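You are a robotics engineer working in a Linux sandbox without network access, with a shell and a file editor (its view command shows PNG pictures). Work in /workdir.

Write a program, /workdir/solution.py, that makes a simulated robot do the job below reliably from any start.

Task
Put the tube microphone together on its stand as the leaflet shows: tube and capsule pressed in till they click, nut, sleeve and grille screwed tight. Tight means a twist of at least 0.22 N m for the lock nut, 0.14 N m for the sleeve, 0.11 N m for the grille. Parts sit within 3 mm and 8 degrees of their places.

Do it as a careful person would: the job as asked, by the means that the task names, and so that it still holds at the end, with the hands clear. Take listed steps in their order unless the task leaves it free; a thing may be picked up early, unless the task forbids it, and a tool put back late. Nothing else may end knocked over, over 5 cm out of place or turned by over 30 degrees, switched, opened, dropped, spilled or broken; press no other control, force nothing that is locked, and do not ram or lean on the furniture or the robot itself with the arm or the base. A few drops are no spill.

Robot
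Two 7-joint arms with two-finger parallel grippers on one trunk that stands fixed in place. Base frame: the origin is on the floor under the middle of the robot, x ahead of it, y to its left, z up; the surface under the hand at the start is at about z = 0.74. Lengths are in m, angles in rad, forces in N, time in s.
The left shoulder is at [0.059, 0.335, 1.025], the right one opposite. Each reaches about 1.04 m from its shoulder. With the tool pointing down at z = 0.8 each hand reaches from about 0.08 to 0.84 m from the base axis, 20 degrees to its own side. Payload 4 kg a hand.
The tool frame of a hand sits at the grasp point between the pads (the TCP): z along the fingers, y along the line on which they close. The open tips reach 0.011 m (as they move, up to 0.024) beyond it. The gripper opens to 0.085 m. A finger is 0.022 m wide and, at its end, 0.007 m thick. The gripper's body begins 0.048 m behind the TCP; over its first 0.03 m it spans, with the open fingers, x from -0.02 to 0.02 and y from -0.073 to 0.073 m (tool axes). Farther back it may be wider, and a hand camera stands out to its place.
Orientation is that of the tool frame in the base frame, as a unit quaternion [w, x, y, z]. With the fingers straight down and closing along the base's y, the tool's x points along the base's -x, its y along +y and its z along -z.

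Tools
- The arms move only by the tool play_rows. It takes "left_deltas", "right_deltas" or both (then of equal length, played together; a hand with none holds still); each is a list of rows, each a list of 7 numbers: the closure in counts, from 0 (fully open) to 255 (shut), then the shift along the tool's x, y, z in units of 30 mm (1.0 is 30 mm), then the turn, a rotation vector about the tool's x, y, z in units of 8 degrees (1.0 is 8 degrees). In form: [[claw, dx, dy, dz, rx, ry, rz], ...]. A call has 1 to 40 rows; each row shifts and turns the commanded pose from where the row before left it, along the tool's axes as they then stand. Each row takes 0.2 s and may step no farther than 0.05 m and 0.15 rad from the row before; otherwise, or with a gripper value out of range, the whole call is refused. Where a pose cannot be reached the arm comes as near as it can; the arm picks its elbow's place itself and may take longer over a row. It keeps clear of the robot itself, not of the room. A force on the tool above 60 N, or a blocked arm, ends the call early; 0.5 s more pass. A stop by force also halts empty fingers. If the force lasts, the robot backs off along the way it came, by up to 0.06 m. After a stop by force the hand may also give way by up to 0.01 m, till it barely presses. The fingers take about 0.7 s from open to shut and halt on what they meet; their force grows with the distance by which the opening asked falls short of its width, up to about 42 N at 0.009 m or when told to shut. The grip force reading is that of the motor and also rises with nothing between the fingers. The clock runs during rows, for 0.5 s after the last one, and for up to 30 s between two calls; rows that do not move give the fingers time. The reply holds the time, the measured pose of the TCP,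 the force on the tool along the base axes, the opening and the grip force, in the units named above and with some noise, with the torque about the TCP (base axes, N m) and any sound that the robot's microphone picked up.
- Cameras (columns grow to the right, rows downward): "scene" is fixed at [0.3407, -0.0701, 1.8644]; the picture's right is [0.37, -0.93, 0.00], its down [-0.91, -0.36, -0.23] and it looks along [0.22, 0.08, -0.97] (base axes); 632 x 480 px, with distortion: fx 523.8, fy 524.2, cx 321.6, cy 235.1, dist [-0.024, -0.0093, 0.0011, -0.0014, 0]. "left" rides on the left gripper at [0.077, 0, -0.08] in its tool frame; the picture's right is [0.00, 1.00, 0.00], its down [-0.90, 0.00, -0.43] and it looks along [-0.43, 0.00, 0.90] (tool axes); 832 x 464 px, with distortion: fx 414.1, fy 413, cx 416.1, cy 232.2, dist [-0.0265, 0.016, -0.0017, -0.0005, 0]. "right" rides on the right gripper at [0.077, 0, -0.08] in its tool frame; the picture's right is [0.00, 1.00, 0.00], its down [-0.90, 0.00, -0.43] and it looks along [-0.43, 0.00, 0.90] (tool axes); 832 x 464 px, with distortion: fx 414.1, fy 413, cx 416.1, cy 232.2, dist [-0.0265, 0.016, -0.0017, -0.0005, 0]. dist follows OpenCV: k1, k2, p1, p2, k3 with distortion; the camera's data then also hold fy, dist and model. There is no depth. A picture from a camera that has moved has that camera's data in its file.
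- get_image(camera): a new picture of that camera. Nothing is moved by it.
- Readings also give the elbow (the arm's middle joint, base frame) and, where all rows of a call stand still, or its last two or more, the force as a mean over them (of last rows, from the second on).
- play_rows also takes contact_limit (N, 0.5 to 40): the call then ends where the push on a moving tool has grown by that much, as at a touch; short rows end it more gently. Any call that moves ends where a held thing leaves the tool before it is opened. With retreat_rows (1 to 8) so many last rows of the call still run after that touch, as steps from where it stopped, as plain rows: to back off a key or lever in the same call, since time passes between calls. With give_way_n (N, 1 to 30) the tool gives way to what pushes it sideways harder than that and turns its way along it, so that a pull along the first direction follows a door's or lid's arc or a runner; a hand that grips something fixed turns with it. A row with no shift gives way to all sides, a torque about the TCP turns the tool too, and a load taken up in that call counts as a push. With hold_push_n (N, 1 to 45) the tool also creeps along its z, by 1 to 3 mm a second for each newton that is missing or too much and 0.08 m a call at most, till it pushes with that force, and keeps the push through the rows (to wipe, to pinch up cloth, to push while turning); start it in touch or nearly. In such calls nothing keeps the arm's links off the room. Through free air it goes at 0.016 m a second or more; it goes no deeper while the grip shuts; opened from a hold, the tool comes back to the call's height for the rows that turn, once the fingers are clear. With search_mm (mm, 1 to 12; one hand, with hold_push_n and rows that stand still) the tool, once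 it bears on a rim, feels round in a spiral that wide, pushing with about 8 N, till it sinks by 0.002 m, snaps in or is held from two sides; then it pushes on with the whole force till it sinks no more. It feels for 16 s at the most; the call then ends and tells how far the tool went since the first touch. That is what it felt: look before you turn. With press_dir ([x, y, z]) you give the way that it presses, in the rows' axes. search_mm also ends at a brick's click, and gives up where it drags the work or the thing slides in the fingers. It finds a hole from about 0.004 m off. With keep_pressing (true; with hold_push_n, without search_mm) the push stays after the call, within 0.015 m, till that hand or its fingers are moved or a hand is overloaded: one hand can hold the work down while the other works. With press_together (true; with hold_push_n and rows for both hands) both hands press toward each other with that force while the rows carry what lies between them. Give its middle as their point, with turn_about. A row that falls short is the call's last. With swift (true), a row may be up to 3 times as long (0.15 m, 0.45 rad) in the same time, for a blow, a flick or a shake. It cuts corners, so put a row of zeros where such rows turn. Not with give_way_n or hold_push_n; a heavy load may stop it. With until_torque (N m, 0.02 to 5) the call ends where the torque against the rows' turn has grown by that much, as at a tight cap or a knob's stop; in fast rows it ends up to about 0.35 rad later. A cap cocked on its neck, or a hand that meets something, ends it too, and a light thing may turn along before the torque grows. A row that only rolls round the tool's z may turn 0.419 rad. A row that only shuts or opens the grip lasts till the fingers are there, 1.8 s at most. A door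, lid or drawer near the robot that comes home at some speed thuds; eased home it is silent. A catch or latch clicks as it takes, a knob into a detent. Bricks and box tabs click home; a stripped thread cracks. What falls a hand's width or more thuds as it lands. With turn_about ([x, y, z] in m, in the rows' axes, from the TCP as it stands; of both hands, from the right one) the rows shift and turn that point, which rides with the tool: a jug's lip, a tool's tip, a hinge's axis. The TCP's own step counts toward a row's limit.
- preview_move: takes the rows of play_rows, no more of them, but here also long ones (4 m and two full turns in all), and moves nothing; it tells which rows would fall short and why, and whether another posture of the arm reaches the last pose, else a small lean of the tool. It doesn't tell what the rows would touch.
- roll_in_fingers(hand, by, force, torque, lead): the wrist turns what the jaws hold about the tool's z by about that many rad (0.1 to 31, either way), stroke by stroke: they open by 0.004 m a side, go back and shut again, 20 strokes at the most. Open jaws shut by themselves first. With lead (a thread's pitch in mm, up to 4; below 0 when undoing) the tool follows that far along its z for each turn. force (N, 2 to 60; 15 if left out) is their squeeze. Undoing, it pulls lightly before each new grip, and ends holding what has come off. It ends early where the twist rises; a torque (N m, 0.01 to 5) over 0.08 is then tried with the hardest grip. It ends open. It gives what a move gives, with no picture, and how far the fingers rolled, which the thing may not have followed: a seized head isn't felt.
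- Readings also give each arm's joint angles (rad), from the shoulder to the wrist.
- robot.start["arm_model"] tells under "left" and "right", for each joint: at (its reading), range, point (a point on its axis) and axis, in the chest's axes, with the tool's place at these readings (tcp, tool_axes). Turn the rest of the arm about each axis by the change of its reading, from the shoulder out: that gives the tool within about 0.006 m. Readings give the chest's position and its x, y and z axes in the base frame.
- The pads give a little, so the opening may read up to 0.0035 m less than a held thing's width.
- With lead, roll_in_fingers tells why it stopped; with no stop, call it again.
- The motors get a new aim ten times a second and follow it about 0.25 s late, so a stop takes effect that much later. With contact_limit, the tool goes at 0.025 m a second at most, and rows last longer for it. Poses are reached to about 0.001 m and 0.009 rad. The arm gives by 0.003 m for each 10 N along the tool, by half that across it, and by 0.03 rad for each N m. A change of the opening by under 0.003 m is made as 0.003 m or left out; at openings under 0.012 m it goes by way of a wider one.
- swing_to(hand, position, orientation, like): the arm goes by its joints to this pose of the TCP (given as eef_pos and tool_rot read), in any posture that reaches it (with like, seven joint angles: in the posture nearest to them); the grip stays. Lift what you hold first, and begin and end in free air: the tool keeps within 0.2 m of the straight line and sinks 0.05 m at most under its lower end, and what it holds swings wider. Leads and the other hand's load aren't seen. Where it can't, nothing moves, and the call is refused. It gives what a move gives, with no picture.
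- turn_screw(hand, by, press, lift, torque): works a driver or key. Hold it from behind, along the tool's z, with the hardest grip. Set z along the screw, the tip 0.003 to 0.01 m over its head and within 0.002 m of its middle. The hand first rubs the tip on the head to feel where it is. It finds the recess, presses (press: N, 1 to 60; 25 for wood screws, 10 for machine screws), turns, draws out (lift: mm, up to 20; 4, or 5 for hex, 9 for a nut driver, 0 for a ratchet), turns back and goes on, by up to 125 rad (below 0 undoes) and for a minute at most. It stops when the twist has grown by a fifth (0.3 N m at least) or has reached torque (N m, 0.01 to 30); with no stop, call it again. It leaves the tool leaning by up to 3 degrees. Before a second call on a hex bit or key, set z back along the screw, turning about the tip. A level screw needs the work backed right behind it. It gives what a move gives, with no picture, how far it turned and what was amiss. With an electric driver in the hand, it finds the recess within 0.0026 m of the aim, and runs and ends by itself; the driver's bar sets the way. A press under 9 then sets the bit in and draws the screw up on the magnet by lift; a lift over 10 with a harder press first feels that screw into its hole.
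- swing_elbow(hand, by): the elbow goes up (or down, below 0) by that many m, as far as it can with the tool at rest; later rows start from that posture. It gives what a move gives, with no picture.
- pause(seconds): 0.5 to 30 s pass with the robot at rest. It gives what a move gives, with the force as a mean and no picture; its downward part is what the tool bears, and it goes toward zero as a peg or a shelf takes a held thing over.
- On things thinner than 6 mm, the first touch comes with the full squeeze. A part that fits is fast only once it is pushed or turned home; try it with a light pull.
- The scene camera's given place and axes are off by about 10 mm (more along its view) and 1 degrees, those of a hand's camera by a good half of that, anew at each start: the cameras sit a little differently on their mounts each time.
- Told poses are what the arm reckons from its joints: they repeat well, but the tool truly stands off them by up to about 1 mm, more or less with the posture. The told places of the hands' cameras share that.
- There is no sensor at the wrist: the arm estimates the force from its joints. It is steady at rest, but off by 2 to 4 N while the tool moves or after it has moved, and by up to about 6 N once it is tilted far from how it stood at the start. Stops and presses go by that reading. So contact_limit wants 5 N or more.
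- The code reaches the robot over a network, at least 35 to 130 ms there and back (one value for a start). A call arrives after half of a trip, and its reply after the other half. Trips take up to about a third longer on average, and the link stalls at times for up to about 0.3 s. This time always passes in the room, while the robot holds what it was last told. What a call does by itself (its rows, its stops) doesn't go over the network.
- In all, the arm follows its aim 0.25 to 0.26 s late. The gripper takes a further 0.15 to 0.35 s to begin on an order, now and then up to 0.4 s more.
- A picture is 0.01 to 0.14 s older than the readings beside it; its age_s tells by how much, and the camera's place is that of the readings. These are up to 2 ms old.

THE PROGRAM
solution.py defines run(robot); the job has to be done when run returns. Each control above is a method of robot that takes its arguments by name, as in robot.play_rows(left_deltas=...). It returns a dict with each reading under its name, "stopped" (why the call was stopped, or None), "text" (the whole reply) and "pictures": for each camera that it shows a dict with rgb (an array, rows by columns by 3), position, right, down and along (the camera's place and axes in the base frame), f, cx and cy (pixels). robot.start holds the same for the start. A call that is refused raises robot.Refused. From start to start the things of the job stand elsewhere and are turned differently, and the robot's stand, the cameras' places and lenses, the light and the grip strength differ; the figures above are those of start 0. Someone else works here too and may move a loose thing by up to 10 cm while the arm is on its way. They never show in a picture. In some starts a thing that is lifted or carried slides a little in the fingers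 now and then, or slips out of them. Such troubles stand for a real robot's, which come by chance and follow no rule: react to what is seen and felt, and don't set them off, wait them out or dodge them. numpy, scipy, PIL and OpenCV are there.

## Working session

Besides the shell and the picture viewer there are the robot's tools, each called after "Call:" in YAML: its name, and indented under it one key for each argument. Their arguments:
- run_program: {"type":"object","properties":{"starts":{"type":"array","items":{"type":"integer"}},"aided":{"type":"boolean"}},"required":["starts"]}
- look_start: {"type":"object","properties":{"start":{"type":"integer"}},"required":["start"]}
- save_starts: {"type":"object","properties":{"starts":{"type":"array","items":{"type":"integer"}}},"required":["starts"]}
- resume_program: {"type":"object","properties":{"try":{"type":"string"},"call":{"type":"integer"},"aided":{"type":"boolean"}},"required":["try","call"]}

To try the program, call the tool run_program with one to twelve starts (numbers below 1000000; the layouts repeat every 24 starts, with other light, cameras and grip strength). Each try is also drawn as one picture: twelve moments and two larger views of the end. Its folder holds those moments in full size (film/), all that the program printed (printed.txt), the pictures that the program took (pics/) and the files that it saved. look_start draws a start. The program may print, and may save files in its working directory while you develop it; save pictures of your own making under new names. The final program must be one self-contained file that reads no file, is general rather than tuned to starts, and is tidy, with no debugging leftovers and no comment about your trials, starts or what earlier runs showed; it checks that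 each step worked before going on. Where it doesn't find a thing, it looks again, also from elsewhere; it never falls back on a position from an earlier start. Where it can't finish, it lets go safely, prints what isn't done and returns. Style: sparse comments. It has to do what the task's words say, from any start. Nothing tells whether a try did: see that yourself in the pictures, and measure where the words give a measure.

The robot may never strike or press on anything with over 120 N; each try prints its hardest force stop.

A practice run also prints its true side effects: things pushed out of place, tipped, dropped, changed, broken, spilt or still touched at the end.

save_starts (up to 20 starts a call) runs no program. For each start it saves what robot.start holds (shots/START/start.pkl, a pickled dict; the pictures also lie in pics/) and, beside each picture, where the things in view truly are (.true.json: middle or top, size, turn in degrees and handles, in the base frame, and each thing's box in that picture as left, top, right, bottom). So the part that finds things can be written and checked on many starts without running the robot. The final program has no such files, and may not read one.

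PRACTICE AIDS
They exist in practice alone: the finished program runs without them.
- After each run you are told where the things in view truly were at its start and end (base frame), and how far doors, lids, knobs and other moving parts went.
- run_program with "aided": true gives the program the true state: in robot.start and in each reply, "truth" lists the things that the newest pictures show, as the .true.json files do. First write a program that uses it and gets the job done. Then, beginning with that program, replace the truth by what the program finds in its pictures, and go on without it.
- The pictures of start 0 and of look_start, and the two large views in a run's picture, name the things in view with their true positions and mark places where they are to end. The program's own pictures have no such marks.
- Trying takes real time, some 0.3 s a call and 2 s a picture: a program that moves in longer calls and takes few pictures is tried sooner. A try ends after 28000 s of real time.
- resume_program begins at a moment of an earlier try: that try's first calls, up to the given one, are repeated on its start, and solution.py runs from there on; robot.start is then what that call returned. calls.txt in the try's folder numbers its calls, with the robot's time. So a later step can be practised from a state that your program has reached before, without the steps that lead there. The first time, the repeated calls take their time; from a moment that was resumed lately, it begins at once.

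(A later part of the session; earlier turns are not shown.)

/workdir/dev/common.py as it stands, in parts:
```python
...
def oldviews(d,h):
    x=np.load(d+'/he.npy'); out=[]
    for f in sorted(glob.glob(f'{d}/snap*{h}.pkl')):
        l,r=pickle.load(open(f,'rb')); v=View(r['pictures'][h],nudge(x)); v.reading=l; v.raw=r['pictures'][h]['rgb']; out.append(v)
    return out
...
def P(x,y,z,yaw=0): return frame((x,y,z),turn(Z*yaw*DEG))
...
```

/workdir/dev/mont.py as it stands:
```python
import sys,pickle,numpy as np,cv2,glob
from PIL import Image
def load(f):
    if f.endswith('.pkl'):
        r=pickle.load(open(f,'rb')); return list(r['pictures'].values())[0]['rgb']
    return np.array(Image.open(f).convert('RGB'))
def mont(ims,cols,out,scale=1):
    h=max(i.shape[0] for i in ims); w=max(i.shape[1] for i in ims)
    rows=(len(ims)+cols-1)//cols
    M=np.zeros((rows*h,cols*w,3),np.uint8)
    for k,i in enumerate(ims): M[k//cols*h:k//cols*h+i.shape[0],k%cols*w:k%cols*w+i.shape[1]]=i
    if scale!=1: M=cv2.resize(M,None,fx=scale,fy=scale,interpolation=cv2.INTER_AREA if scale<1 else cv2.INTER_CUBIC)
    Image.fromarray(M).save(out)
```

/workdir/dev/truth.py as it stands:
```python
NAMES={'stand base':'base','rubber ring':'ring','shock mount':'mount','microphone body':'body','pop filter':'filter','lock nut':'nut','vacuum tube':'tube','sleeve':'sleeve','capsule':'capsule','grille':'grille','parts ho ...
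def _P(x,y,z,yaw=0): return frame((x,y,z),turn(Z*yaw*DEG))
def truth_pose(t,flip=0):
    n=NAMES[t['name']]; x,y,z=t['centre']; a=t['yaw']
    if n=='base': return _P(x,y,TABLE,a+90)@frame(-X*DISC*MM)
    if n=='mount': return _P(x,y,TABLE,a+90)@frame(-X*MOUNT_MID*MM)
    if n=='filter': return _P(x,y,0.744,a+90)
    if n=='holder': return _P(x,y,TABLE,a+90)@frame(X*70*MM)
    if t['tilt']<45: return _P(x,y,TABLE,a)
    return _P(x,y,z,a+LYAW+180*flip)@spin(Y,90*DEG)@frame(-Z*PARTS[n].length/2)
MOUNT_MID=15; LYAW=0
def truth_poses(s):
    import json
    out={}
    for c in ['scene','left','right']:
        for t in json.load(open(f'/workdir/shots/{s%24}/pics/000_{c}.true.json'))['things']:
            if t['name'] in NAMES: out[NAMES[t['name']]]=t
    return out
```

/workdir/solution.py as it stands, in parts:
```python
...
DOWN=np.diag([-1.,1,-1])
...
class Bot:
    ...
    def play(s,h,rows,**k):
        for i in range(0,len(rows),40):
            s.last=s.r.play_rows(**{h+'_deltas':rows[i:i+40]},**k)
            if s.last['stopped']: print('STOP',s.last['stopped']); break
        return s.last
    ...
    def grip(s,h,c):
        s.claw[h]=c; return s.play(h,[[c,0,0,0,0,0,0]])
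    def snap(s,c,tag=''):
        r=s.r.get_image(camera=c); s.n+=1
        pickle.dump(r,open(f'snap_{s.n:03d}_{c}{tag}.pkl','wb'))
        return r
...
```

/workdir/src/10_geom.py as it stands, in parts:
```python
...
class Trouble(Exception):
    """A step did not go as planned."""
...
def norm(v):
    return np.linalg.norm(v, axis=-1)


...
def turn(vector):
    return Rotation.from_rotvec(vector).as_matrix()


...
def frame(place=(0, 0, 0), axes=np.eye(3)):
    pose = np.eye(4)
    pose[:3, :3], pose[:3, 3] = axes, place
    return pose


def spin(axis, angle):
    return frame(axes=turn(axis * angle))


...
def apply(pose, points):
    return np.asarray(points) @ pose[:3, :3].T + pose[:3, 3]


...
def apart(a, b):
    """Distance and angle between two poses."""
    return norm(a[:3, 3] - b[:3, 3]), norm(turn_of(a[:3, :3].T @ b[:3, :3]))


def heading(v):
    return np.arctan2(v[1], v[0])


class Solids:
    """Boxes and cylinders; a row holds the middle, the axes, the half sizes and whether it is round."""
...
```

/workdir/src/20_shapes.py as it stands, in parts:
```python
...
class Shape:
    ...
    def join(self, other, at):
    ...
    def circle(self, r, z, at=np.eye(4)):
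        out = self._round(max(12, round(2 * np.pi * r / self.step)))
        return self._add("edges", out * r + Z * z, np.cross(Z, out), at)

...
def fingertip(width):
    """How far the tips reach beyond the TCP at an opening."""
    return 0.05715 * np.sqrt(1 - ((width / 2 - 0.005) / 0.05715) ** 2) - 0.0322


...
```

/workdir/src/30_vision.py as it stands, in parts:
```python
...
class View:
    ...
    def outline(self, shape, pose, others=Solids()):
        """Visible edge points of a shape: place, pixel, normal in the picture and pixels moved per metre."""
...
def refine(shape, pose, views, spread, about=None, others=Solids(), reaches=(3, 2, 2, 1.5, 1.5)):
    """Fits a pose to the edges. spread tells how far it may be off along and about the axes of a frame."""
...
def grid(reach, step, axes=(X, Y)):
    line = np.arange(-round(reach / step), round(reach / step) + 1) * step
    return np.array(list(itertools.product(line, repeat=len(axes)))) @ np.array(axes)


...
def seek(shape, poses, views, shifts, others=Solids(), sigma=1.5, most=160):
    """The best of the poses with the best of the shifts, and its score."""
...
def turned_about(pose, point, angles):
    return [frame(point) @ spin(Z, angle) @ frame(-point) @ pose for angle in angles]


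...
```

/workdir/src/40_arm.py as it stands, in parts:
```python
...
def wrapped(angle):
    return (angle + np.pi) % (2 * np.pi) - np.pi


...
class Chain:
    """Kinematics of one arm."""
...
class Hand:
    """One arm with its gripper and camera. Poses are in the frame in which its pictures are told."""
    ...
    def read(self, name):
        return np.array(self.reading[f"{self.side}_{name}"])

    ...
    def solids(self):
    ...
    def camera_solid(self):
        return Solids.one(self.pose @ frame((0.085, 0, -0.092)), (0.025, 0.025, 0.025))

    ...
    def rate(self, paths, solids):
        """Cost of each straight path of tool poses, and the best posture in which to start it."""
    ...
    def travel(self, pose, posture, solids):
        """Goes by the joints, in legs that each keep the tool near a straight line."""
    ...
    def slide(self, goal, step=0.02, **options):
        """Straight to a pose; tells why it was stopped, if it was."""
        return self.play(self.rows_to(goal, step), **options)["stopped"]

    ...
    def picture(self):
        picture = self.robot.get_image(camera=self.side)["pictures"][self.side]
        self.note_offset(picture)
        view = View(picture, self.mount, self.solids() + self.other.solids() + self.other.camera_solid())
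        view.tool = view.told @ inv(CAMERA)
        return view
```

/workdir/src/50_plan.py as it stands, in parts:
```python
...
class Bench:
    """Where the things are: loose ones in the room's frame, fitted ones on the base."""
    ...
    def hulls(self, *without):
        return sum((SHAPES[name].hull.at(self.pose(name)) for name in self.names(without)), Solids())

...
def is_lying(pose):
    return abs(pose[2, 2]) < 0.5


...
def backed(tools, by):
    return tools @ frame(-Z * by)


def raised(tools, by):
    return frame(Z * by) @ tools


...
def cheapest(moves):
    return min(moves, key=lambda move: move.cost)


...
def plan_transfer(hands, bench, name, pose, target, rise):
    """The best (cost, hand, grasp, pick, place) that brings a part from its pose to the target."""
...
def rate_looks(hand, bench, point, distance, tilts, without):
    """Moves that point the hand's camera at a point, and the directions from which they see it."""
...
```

View /workdir/pics/a.png

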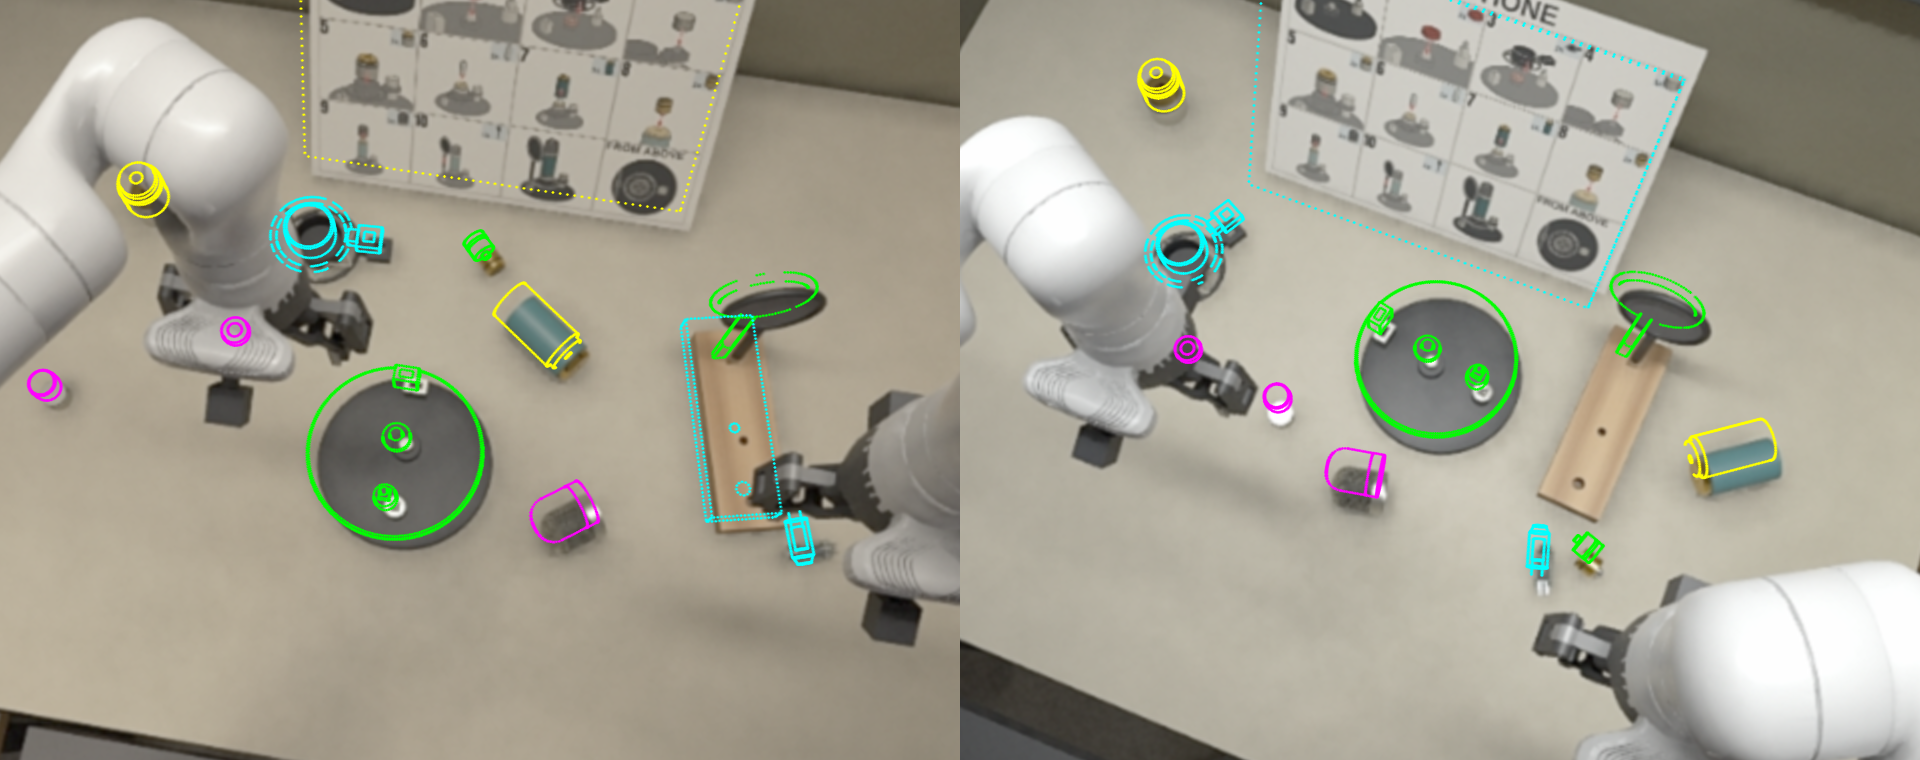

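```bash
cd /workdir; cat > src/60_job.py <<'E'


# ---------------------------------------------------------------- the job

def balls_round(name):
    """Balls (x, y, z, radius) that cover a part."""
    hull, balls = SHAPES[name].hull, []
    for middle, axes, half in zip(hull.middle, hull.axes, hull.half):
        balls.append(np.r_[middle, norm([half[:2].max(), half[2]])])
    return np.array(balls)


class Job:
    def __init__(self, robot):
        self.robot, self.bench = robot, Bench()
        self.hands = [Hand(robot, side) for side in HANDS]
        self.hands[0].other, self.hands[1].other = self.hands[::-1]
        self.parked = set()

    # ------------------------------------------------------------ getting about

    def obstacles(self, hand, *without):
        return self.bench.hulls(*without) + ROOM + hand.other.solids() + hand.other.camera_solid()

    def park(self, hand):
        if hand.side not in self.parked:
            place = (0.27, 0.52 if hand.side == "left" else -0.52, 1.1)
            tools = np.array([frame(place, turn(Z * angle) @ DOWN) for angle in ROUND[::3]])
            cost, postures = hand.rate(tools[:, None], ROOM)
            hand.travel(tools[cost.argmin()], postures[cost.argmin()], self.obstacles(hand))
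            self.parked.add(hand.side)

    def go(self, hand, tool, posture):
        self.park(hand.other)
        self.parked.discard(hand.side)
        hand.travel(tool, posture, self.obstacles(hand))

    def look(self, hand, move):
        self.go(hand, move.tool, move.posture)
        return hand.picture()

    # ------------------------------------------------------------ seeing

    def fit(self, name, pose, views, spread, about=None, without=(), reaches=(3, 2, 2, 1.5, 1.5)):
        return refine(self.bench.shape(name), pose, views, spread, about, self.bench.screens(name, *without), reaches)

    def calibrate(self, hand):
        """Learns from three views of the base how the hand's camera sits."""
        views = []
        for tilts in ((0, 15, 25), (0, 15, 25), (35, 45)):
            middle = apply(self.bench.poses["base"], (DISC * MM, 0, 0.02))
            moves = rate_looks(hand, self.bench, middle, 0.23, tilts, ("base",))
            for move, view in itertools.product(moves, views):
                move.cost += 1.5 * (np.pi - apart(move.tool, view.tool)[1]) / len(views)
            views.append(self.look(hand, cheapest(moves)))
        hand.mount, self.bench.poses["base"], support = calibrate(views, self.bench.poses["base"])
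        return views, support

    def fit_loose(self, name, views, reach):
        pose, shape, screens = self.bench.poses[name], self.bench.shape(name), self.bench.screens(name)
        middle = apply(pose, Z * PARTS[name].length / 2) if name in PARTS else pose[:3, 3]
        turns = is_lying(pose) or name in ("base", *KEYED)
        poses = turned_about(pose, middle, np.array([-6, -3, 0, 3, 6]) * DEG if turns else [0])
        pose = seek(shape, poses, views, grid(reach, MM), screens)[0]
        tilt = 0.02 if name == "filter" else 0.05 if name == "tube" else 1e-4
        spread = (0.004, 0.004, 0.0005, tilt, tilt, 0.08 if turns else 1e-4)
        self.bench.poses[name], support = self.fit(name, pose, views, spread, frame(middle))
        return support

    def fit_held(self, hand, name, view):
        pose = view.tool @ hand.held
        about = view.tool @ frame(Z * (fingertip(hand.width) - 0.01))
        pose, support = self.fit(name, pose, [view], (0.002, 2e-4, 0.002, 0.004, 0.05, 0.004), about)
        return inv(view.tool) @ pose, support

    # ------------------------------------------------------------ handling

    def pick(self, hand, name, move, squeeze):
        part, poses = PARTS[name], self.bench.poses
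        resting = level if is_lying(poses[name]) else np.array
        grasp = inv(resting(poses[name])) @ move.tool
        hand.grip(OPEN)
        self.go(hand, backed(move.tool, STAND_OFF), move.posture)
        views = [hand.picture()]
        self.fit_loose(name, views, 6 * MM)
        hand.move(backed(resting(poses[name]) @ grasp, 0.04))
        views.append(hand.picture())
        self.fit_loose(name, views, MM)
        hand.grip(move.opening)
        tool = resting(poses[name]) @ grasp
        stopped = hand.slide(tool, contact_limit=8)
        if stopped:
            raise Trouble(f"the hand touched something on its way to the {name}")
        hand.move(tool, within=0.4 * MM)
        hand.grip(2 * part.radius - squeeze)
        if abs(hand.width + MM - 2 * part.radius) > 4 * MM:
            raise Trouble(f"the fingers did not shut on the {name}")
        hand.held = inv(hand.pose) @ poses.pop(name)
        hand.held[1, 3] -= apply(hand.held, Z * part.low)[1]
        balls = balls_round(name)
        hand.load = np.c_[apply(hand.held, balls[:, :3]), balls[:, 3]]
        hand.move(raised(hand.pose, 0.05), step=0.012, within=4 * MM)

    def hover(self, hand, name, move, rise):
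        """Brings the held part over its seat, looks, and gives the tool pose at which it is seated."""
        part, poses = PARTS[name], self.bench.poses
        self.go(hand, raised(move.tool, rise), move.posture)
        views = []
        for height in (part.sinks + 0.012, part.sinks + 0.003):
            view = hand.picture()
            hand.held = self.fit_held(hand, name, view)[0]
            view.blockers += SHAPES[name].solids.at(view.tool @ hand.held)
            views.append(view)
            self.fit_loose("base", views, 3 * MM)
            tool = self.seating(name, hand, move.tool)
            hand.move(raised(tool, height), step=0.012, within=0.3 * MM)
        return tool

    def seating(self, name, hand, near):
        """The tool pose, near a given one, at which the held part is on its seat."""
        seat = self.bench.seat(name)
        angle = heading((inv(seat) @ near @ hand.held)[:3, 0])
        if name in KEYED:
            angle = min(KEYED[name], key=lambda option: abs(wrapped(option - angle)))
        return seat @ spin(Z, angle) @ inv(hand.held)

    def release(self, hand, name, opening):
        self.bench.fitted[name] = PARTS[name].seat
        hand.grip(opening)
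        hand.load = np.zeros((0, 4))
        hand.move(backed(hand.pose, 0.05), within=5 * MM)
E
cat > dev/wrap.py <<'E'

# ================= dev harness
import pickle, base64, time as _time, os
np.set_printoptions(suppress=True, linewidth=200, precision=4)
class Spy:
    def __init__(self, robot, n=0):
        self._r = robot; self.start = robot.start; self.Refused = robot.Refused; self.n = n; self.f = open('log.txt', 'w'); self.loud = False
    def __getattr__(self, name):
        def call(**k):
            short = {a: (f'{len(b)} rows claw {b[-1][0]:.0f} sum {np.sum(b,0)[1:].round(2)}' if a.endswith('deltas') else np.round(b, 3).tolist() if isinstance(b, list) else b) for a, b in k.items() if a != 'like'}
            try: r = getattr(self._r, name)(**k)
            except self.Refused as e:
                self.f.write(f'REFUSED {name} {short} {e}\n'); self.f.flush(); raise
            self.n += 1
            h = k.get('hand') or ('left' if 'left_deltas' in k else 'right' if 'right_deltas' in k else None)
            line = f'#{self.n} {name} {short}'
            if 'time' in r: line += f' t={r["time"]}'
            if h: line += f' pos={r[h+"_eef_pos"]} F={r[h+"_wrist_force"]} T={r[h+"_wrist_torque"]} w={r[h+"_gripper_width"]} g={r[h+"_gripper_force"]}'
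            extra = [l for l in r['text'].split('\n') if l and not l.startswith(('left_', 'right_', 'time:', 'chest'))] if name != 'get_image' else []
            other = {a: b for a, b in r.items() if not a.startswith(('left_', 'right_', 'chest')) and a not in ('time', 'text', 'pictures', 'taken', 'truth') and b}
            line += f' | {extra} {other}' if extra or other else ''
            self.f.write(line + '\n'); self.f.flush()
            if self.loud: print(line)
            return r
        return call
def say(*a):
    print(*a); SPY.f.write('  ' + ' '.join(map(str, a)) + '\n'); SPY.f.flush()
def show(p): return f'{(p[:3,3]/MM).round(1)} z={p[:3,2].round(3)} hx={heading(p[:3,0])/DEG:.1f}'
def overlay(tag, views, items, others=Solids(), size=480):
    ims = []
    for v in views:
        im = (255*(np.clip(v.rgb, 0, 255)/255.)**0.6).astype(np.uint8)
        U = [v.outline(s, p, others)[1] for s, p in items]; allu = np.vstack(U)
        if len(allu) == 0: allu = np.array([[0, 0], v.size])
        c = (allu.min(0)+allu.max(0))/2; r = (allu.max(0)-allu.min(0)).max()/2*1.1+12; zoom = size/2/r; o = c-r
        im = cv2.warpAffine(im, np.array([[zoom, 0, -o[0]*zoom], [0, zoom, -o[1]*zoom]]), (size, size), flags=cv2.INTER_CUBIC)
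        for u in U:
            for a in u: cv2.circle(im, tuple(int(t) for t in np.round((a-o)*zoom*16)), 10, (0, 255, 0), -1, cv2.LINE_AA, 4)
        cv2.putText(im, f'{SPY.n} {tag}', (4, 16), 0, 0.55, (255, 255, 0), 1, cv2.LINE_AA)
        ims.append(im)
    overlay.k += 1
    cv2.imwrite(f'ov_{SPY.n:03d}_{overlay.k:03d}_{tag}.jpg', ims[-1][..., ::-1])
overlay.k = 0
_fit = Job.fit
def fit(self, name, pose, views, *a, **k):
    new, sup = _fit(self, name, pose, views, *a, **k)
    SPY.f.write(f'  fit {name} {show(new)} moved {((new[:3,3]-pose[:3,3])/MM).round(2)} {apart(new,pose)[1]/DEG:.1f} sup {sup:.2f}\n')
    overlay(name, views[-1:], [(self.bench.shape(name), new)], self.bench.screens(name))
    return new, sup
Job.fit = fit
def checkpoint(job, tag, **more):
    job.hands[0].call('pause', seconds=0.5)
    keep = lambda d: {k: v for k, v in d.items() if k not in ('robot', 'other', 'reading', 'hands', 'bench', 'chain')}
    pickle.dump(dict(job=keep(vars(job)), bench=vars(job.bench), hands=[keep(vars(h)) for h in job.hands], chains=[vars(h.chain) for h in job.hands], n=SPY.n, more=more), open(f'state_{SPY.n:03d}_{tag}.pkl', 'wb'))
    say(f'checkpoint {tag} at call {SPY.n}')
def restore(robot):
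    global SPY
    s = pickle.loads(base64.b64decode(STATE)); SPY = Spy(robot, s['n'])
    job = Job.__new__(Job); vars(job).update(s['job']); job.robot = SPY; job.bench = Bench(); vars(job.bench).update(s['bench']); job.hands = []
    for d, c in zip(s['hands'], s['chains']):
        h = Hand.__new__(Hand); vars(h).update(d); h.robot = SPY; h.reading = robot.start; h.chain = Chain.__new__(Chain); vars(h.chain).update(c); job.hands.append(h)
    job.hands[0].other, job.hands[1].other = job.hands[::-1]
    job.more = s['more']
    return job
def begin(robot):
    global SPY
    if STATE: return restore(robot)
    SPY = Spy(robot); return Job(SPY)
E
cat > dev/build.py <<'E'
import sys,glob,base64
src=''.join(open(f).read() for f in sorted(glob.glob('/workdir/src/*.py')))
if len(sys.argv)>1:
    st=[a for a in sys.argv[1:] if a.endswith('.pkl')]
    src+=f'\nSTATE={base64.b64encode(open(st[0],"rb").read()) if st else None!r}\n'+open('/workdir/dev/wrap.py').read()
    for a in sys.argv[1:]:
        if a.endswith('.py'): src+='\n'+open(a).read()
compile(src,'solution.py','exec')
open('/workdir/solution.py','w').write(src)
E
cat > dev/exp1.py <<'E'
def seed(job, s, leaf):
    for n, t in TRUTH[s].items(): job.bench.poses[n] = truth_pose(t)
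    job.bench.poses['leaflet'] = _P(leaf, .095, .74)
def drop(job, hand, name, tool):
    st = hand.slide(raised(tool, -0.003), step=0.004, contact_limit=7)
    hand.play([np.zeros(6)] * 3)
    say(name, 'stopped', st, 'in base', show(inv(job.bench.poses['base']) @ hand.pose @ hand.held), hand.read('wrist_force'))
def run(robot):
    job = begin(robot); seed(job, 18, 0.785); B = job.bench
    for hand in job.hands[::-1]:
        views, sup = job.calibrate(hand)
        say(hand.side, show(hand.mount), show(B.poses['base']), sup)
        for v in views: v.mount = hand.mount; overlay('cal', [v], [(SHAPES['base'], B.poses['base'])])
    checkpoint(job, 'cal')
    for name in ('ring', 'mount', 'nut'):
        rise = PARTS[name].sinks + 0.04
        cost, hand, lean, pick, place = plan_transfer(job.hands, B, name, B.poses[name], B.seat(name), rise)
        say(name, cost, hand.side, lean / DEG, pick.opening, place.opening)
        job.pick(hand, name, pick, 0.002 if name == 'ring' else 0.006)
        say('held', show(hand.held), hand.width)
        tool = job.hover(hand, name, place, rise)
        say('held', show(hand.held), hand.width)
        checkpoint(job, 'hover_' + name, tool=tool)
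        drop(job, hand, name, tool)
        if name == 'nut': break
        job.release(hand, name, place.opening)
        hand.grip(OPEN); v = hand.picture()
        p, s = job.fit(name, B.pose(name), [v], (.001, .001, .002, .01, .01, .02), without=())
        say('seen', show(inv(B.poses['base']) @ p), s)
E
python3 - <<'E'
exec(open('/workdir/dev/common.py').read()); exec(open('/workdir/dev/truth.py').read())
T={s:{n:{k:t[k] for k in('name','centre','yaw','tilt')} for n,t in truth_poses(s).items()} for s in range(24)}
open('/workdir/dev/seeds.py','w').write(open('/workdir/dev/truth.py').read()+f'\nTRUTH={T!r}\n')
st=pickle.load(open('shots/18/start.pkl','rb'))
class R: start=st
job=Job(R); B=job.bench
for n,t in T[18].items(): B.poses[n]=truth_pose(t)
B.poses['leaflet']=P(.785,.095,.74)
t=time.time()
m=rate_looks(job.hands[1],B,B.poses['base'][:3,3],0.23,(0,15,25),('base',)); print(len(m),cheapest(m).cost,time.time()-t)
for name in PARTS:
    t=time.time()
    p=plan_transfer(job.hands,B,name,B.poses[name],B.seat(name),PARTS[name].sinks+.04)
    print(name,p[0],*( (p[1].side,p[2]/DEG,p[3].cost,p[3].opening,p[4].cost,p[4].opening) if len(p)>1 else ()),time.time()-t)
    B.poses.pop(name); B.fitted[name]=PARTS[name].seat
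E
```

```text
195 0.2099227007520863 0.08004117012023926
ring 1.0639452795132873 left 10.0 0.2210346450188274 0.052000000000000005 0.7032842943349136 0.042 0.9835896492004395
mount 0.5785154881191596 left 0.0 0.31343342087755116 0.0766 0.2650820672416085 0.0666 0.9780404567718506
nut 0.8888825721455755 left 0.0 0.2498064635023216 0.052000000000000005 0.6390761086432539 0.042 0.9271852970123291
body 1.2202265848105687 left -10.0 0.2265442095404842 0.07 0.8540560351105381 0.06 0.9287624359130859
tube 1.1479250674454495 left 59.99999999999999 0.6559541578852847 0.045 0.2825313993208452 0.035 0.3465549945831299
sleeve 0.6969048217969651 left 75.0 0.34393404738589123 0.07 0.3529707744110739 0.06 0.5321154594421387
capsule 2.7179167912893245 left -90.0 1.2271077959254315 0.048 1.2813694851245736 0.038 0.23658037185668945
grille 0.8321747209146345 left 75.0 0.5009721799341487 0.07 0.33120254098048585 0.06 0.5834486484527588
filter 0.6622316965958102 left 75.0 0.35171838284766677 0.036000000000000004 0.31051331374814345 0.026000000000000002 0.562098503112793
```

```bash
cd /workdir; python3 dev/build.py dev/seeds.py dev/exp1.py && echo built
```

```text
built
```

Call:
run_program:
  starts: [18]
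  aided: true

```text
start 18: the program ran to its end; ended at 144 s after 94 calls; force stops 0; side effects: mc nut is still touched; picture: runs/007_start18/film.png
truly, at the start (base frame, m): stand base middle [0.481, 0.147, 0.768], turned 90.0 degrees; rubber ring middle [0.583, 0.336, 0.745], turned -36.0 degrees; shock mount middle [0.707, 0.264, 0.751], turned -177.0 degrees; microphone body middle [0.722, 0.466, 0.763], turned 0.0 degrees; pop filter middle [0.639, -0.171, 0.851], turned -77.0 degrees; lock nut middle [0.492, 0.519, 0.749], turned 47.0 degrees; vacuum tube middle [0.456, -0.269, 0.75], turned -164.0 degrees; sleeve middle [0.632, 0.021, 0.763], turned -127.0 degrees; capsule middle [0.716, 0.095, 0.752], turned 42.0 degrees; grille middle [0.44, -0.028, 0.763], turned 126.0 degrees; parts holder middle [0.571, -0.187, 0.752], turned -77.0 degrees
truly, at the end (base frame, m): stand base middle [0.481, 0.147, 0.768], turned 90.0 degrees; shock mount middle [0.478, 0.146, 0.787], turned 90.0 degrees; microphone body middle [0.722, 0.466, 0.763], turned 0.0 degrees; pop filter middle [0.639, -0.171, 0.851], turned -77.0 degrees; lock nut middle [0.429, 0.146, 0.805], turned -15.0 degrees; vacuum tube middle [0.456, -0.269, 0.75], turned -164.0 degrees; sleeve middle [0.632, 0.021, 0.763], turned -127.0 degrees; capsule middle [0.716, 0.095, 0.752], turned 42.0 degrees; grille middle [0.44, -0.028, 0.763], turned 126.0 degrees; parts holder middle [0.571, -0.187, 0.752], turned -77.0 degrees; microphone leaflet middle [0.884, 0.095, 0.873], turned -90.0 degrees
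right [ 1.8  5.8 -4.8] z=[0.001 0.002 1.   ] hx=1.0 [493.  148.7 741.4] z=[-0. -0.  1.] hx=-180.0 0.26574172297774024
left [ 1.2  3.  -8.2] z=[-0.003 -0.008  1.   ] hx=-0.0 [494.1 147.3 740.5] z=[-0.  0.  1.] hx=-179.7 0.3730947233490155
checkpoint cal at call 16
ring 1.0848996129738897 left 10.0 0.052000000000000005 0.042
held [-2.1 -0.  28.4] z=[ 0.173  0.009 -0.985] hx=134.5 0.0256
held [-3.2 -0.  31. ] z=[ 0.159  0.009 -0.987] hx=134.6 0.0256
checkpoint hover_ring at call 38
ring stopped stopped in row 4 (left hand): the force on the tool changed by as much as was asked; the commanded pose now lies on the row's line, as far along as the tool got in base [-0.7  0.1 22.9] z=[0.001 0.008 1.   ] hx=120.0 [ 1.8 -1.5 -0.2]
seen [-0.7 -1.  27.1] z=[-0.001 -0.002  1.   ] hx=-0.0 0.3052261379839126
mount 0.4634429736068379 left 0.0 0.0766 0.0666
held [ 0.1  0.  33.8] z=[-0.002 -0.003 -1.   ] hx=-164.9 0.052
held [-0.7 -0.  34.4] z=[ 0.016 -0.005 -1.   ] hx=-164.9 0.052
checkpoint hover_mount at call 64
mount stopped stopped in row 6 (left hand): the force on the tool changed by as much as was asked; the commanded pose now lies on the row's line, as far along as the tool got in base [-1.1  0.7 47.7] z=[ 0.003 -0.001  1.   ] hx=0.1 [ 3.4 -1.3 -0.5]
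seen [ 0.  -0.3 34.8] z=[-0.006 -0.009  1.   ] hx=0.6 0.15996721737907627
nut 0.7049074924346467 left 0.0 0.052000000000000005 0.042
held [ 0.   0.  27.5] z=[ 0.001 -0.002 -1.   ] hx=14.7 0.0276
held [-1.8 -0.  31.5] z=[-0.035 -0.002 -0.999] hx=14.7 0.0276
checkpoint hover_nut at call 92
nut stopped stopped in row 4 (left hand): the force on the tool changed by as much as was asked; the commanded pose now lies on the row's line, as far along as the tool got in base [64.3 -0.1 54.1] z=[0.001 0.002 1.   ] hx=165.1 [-2.8 -1.3 -1.8]
```

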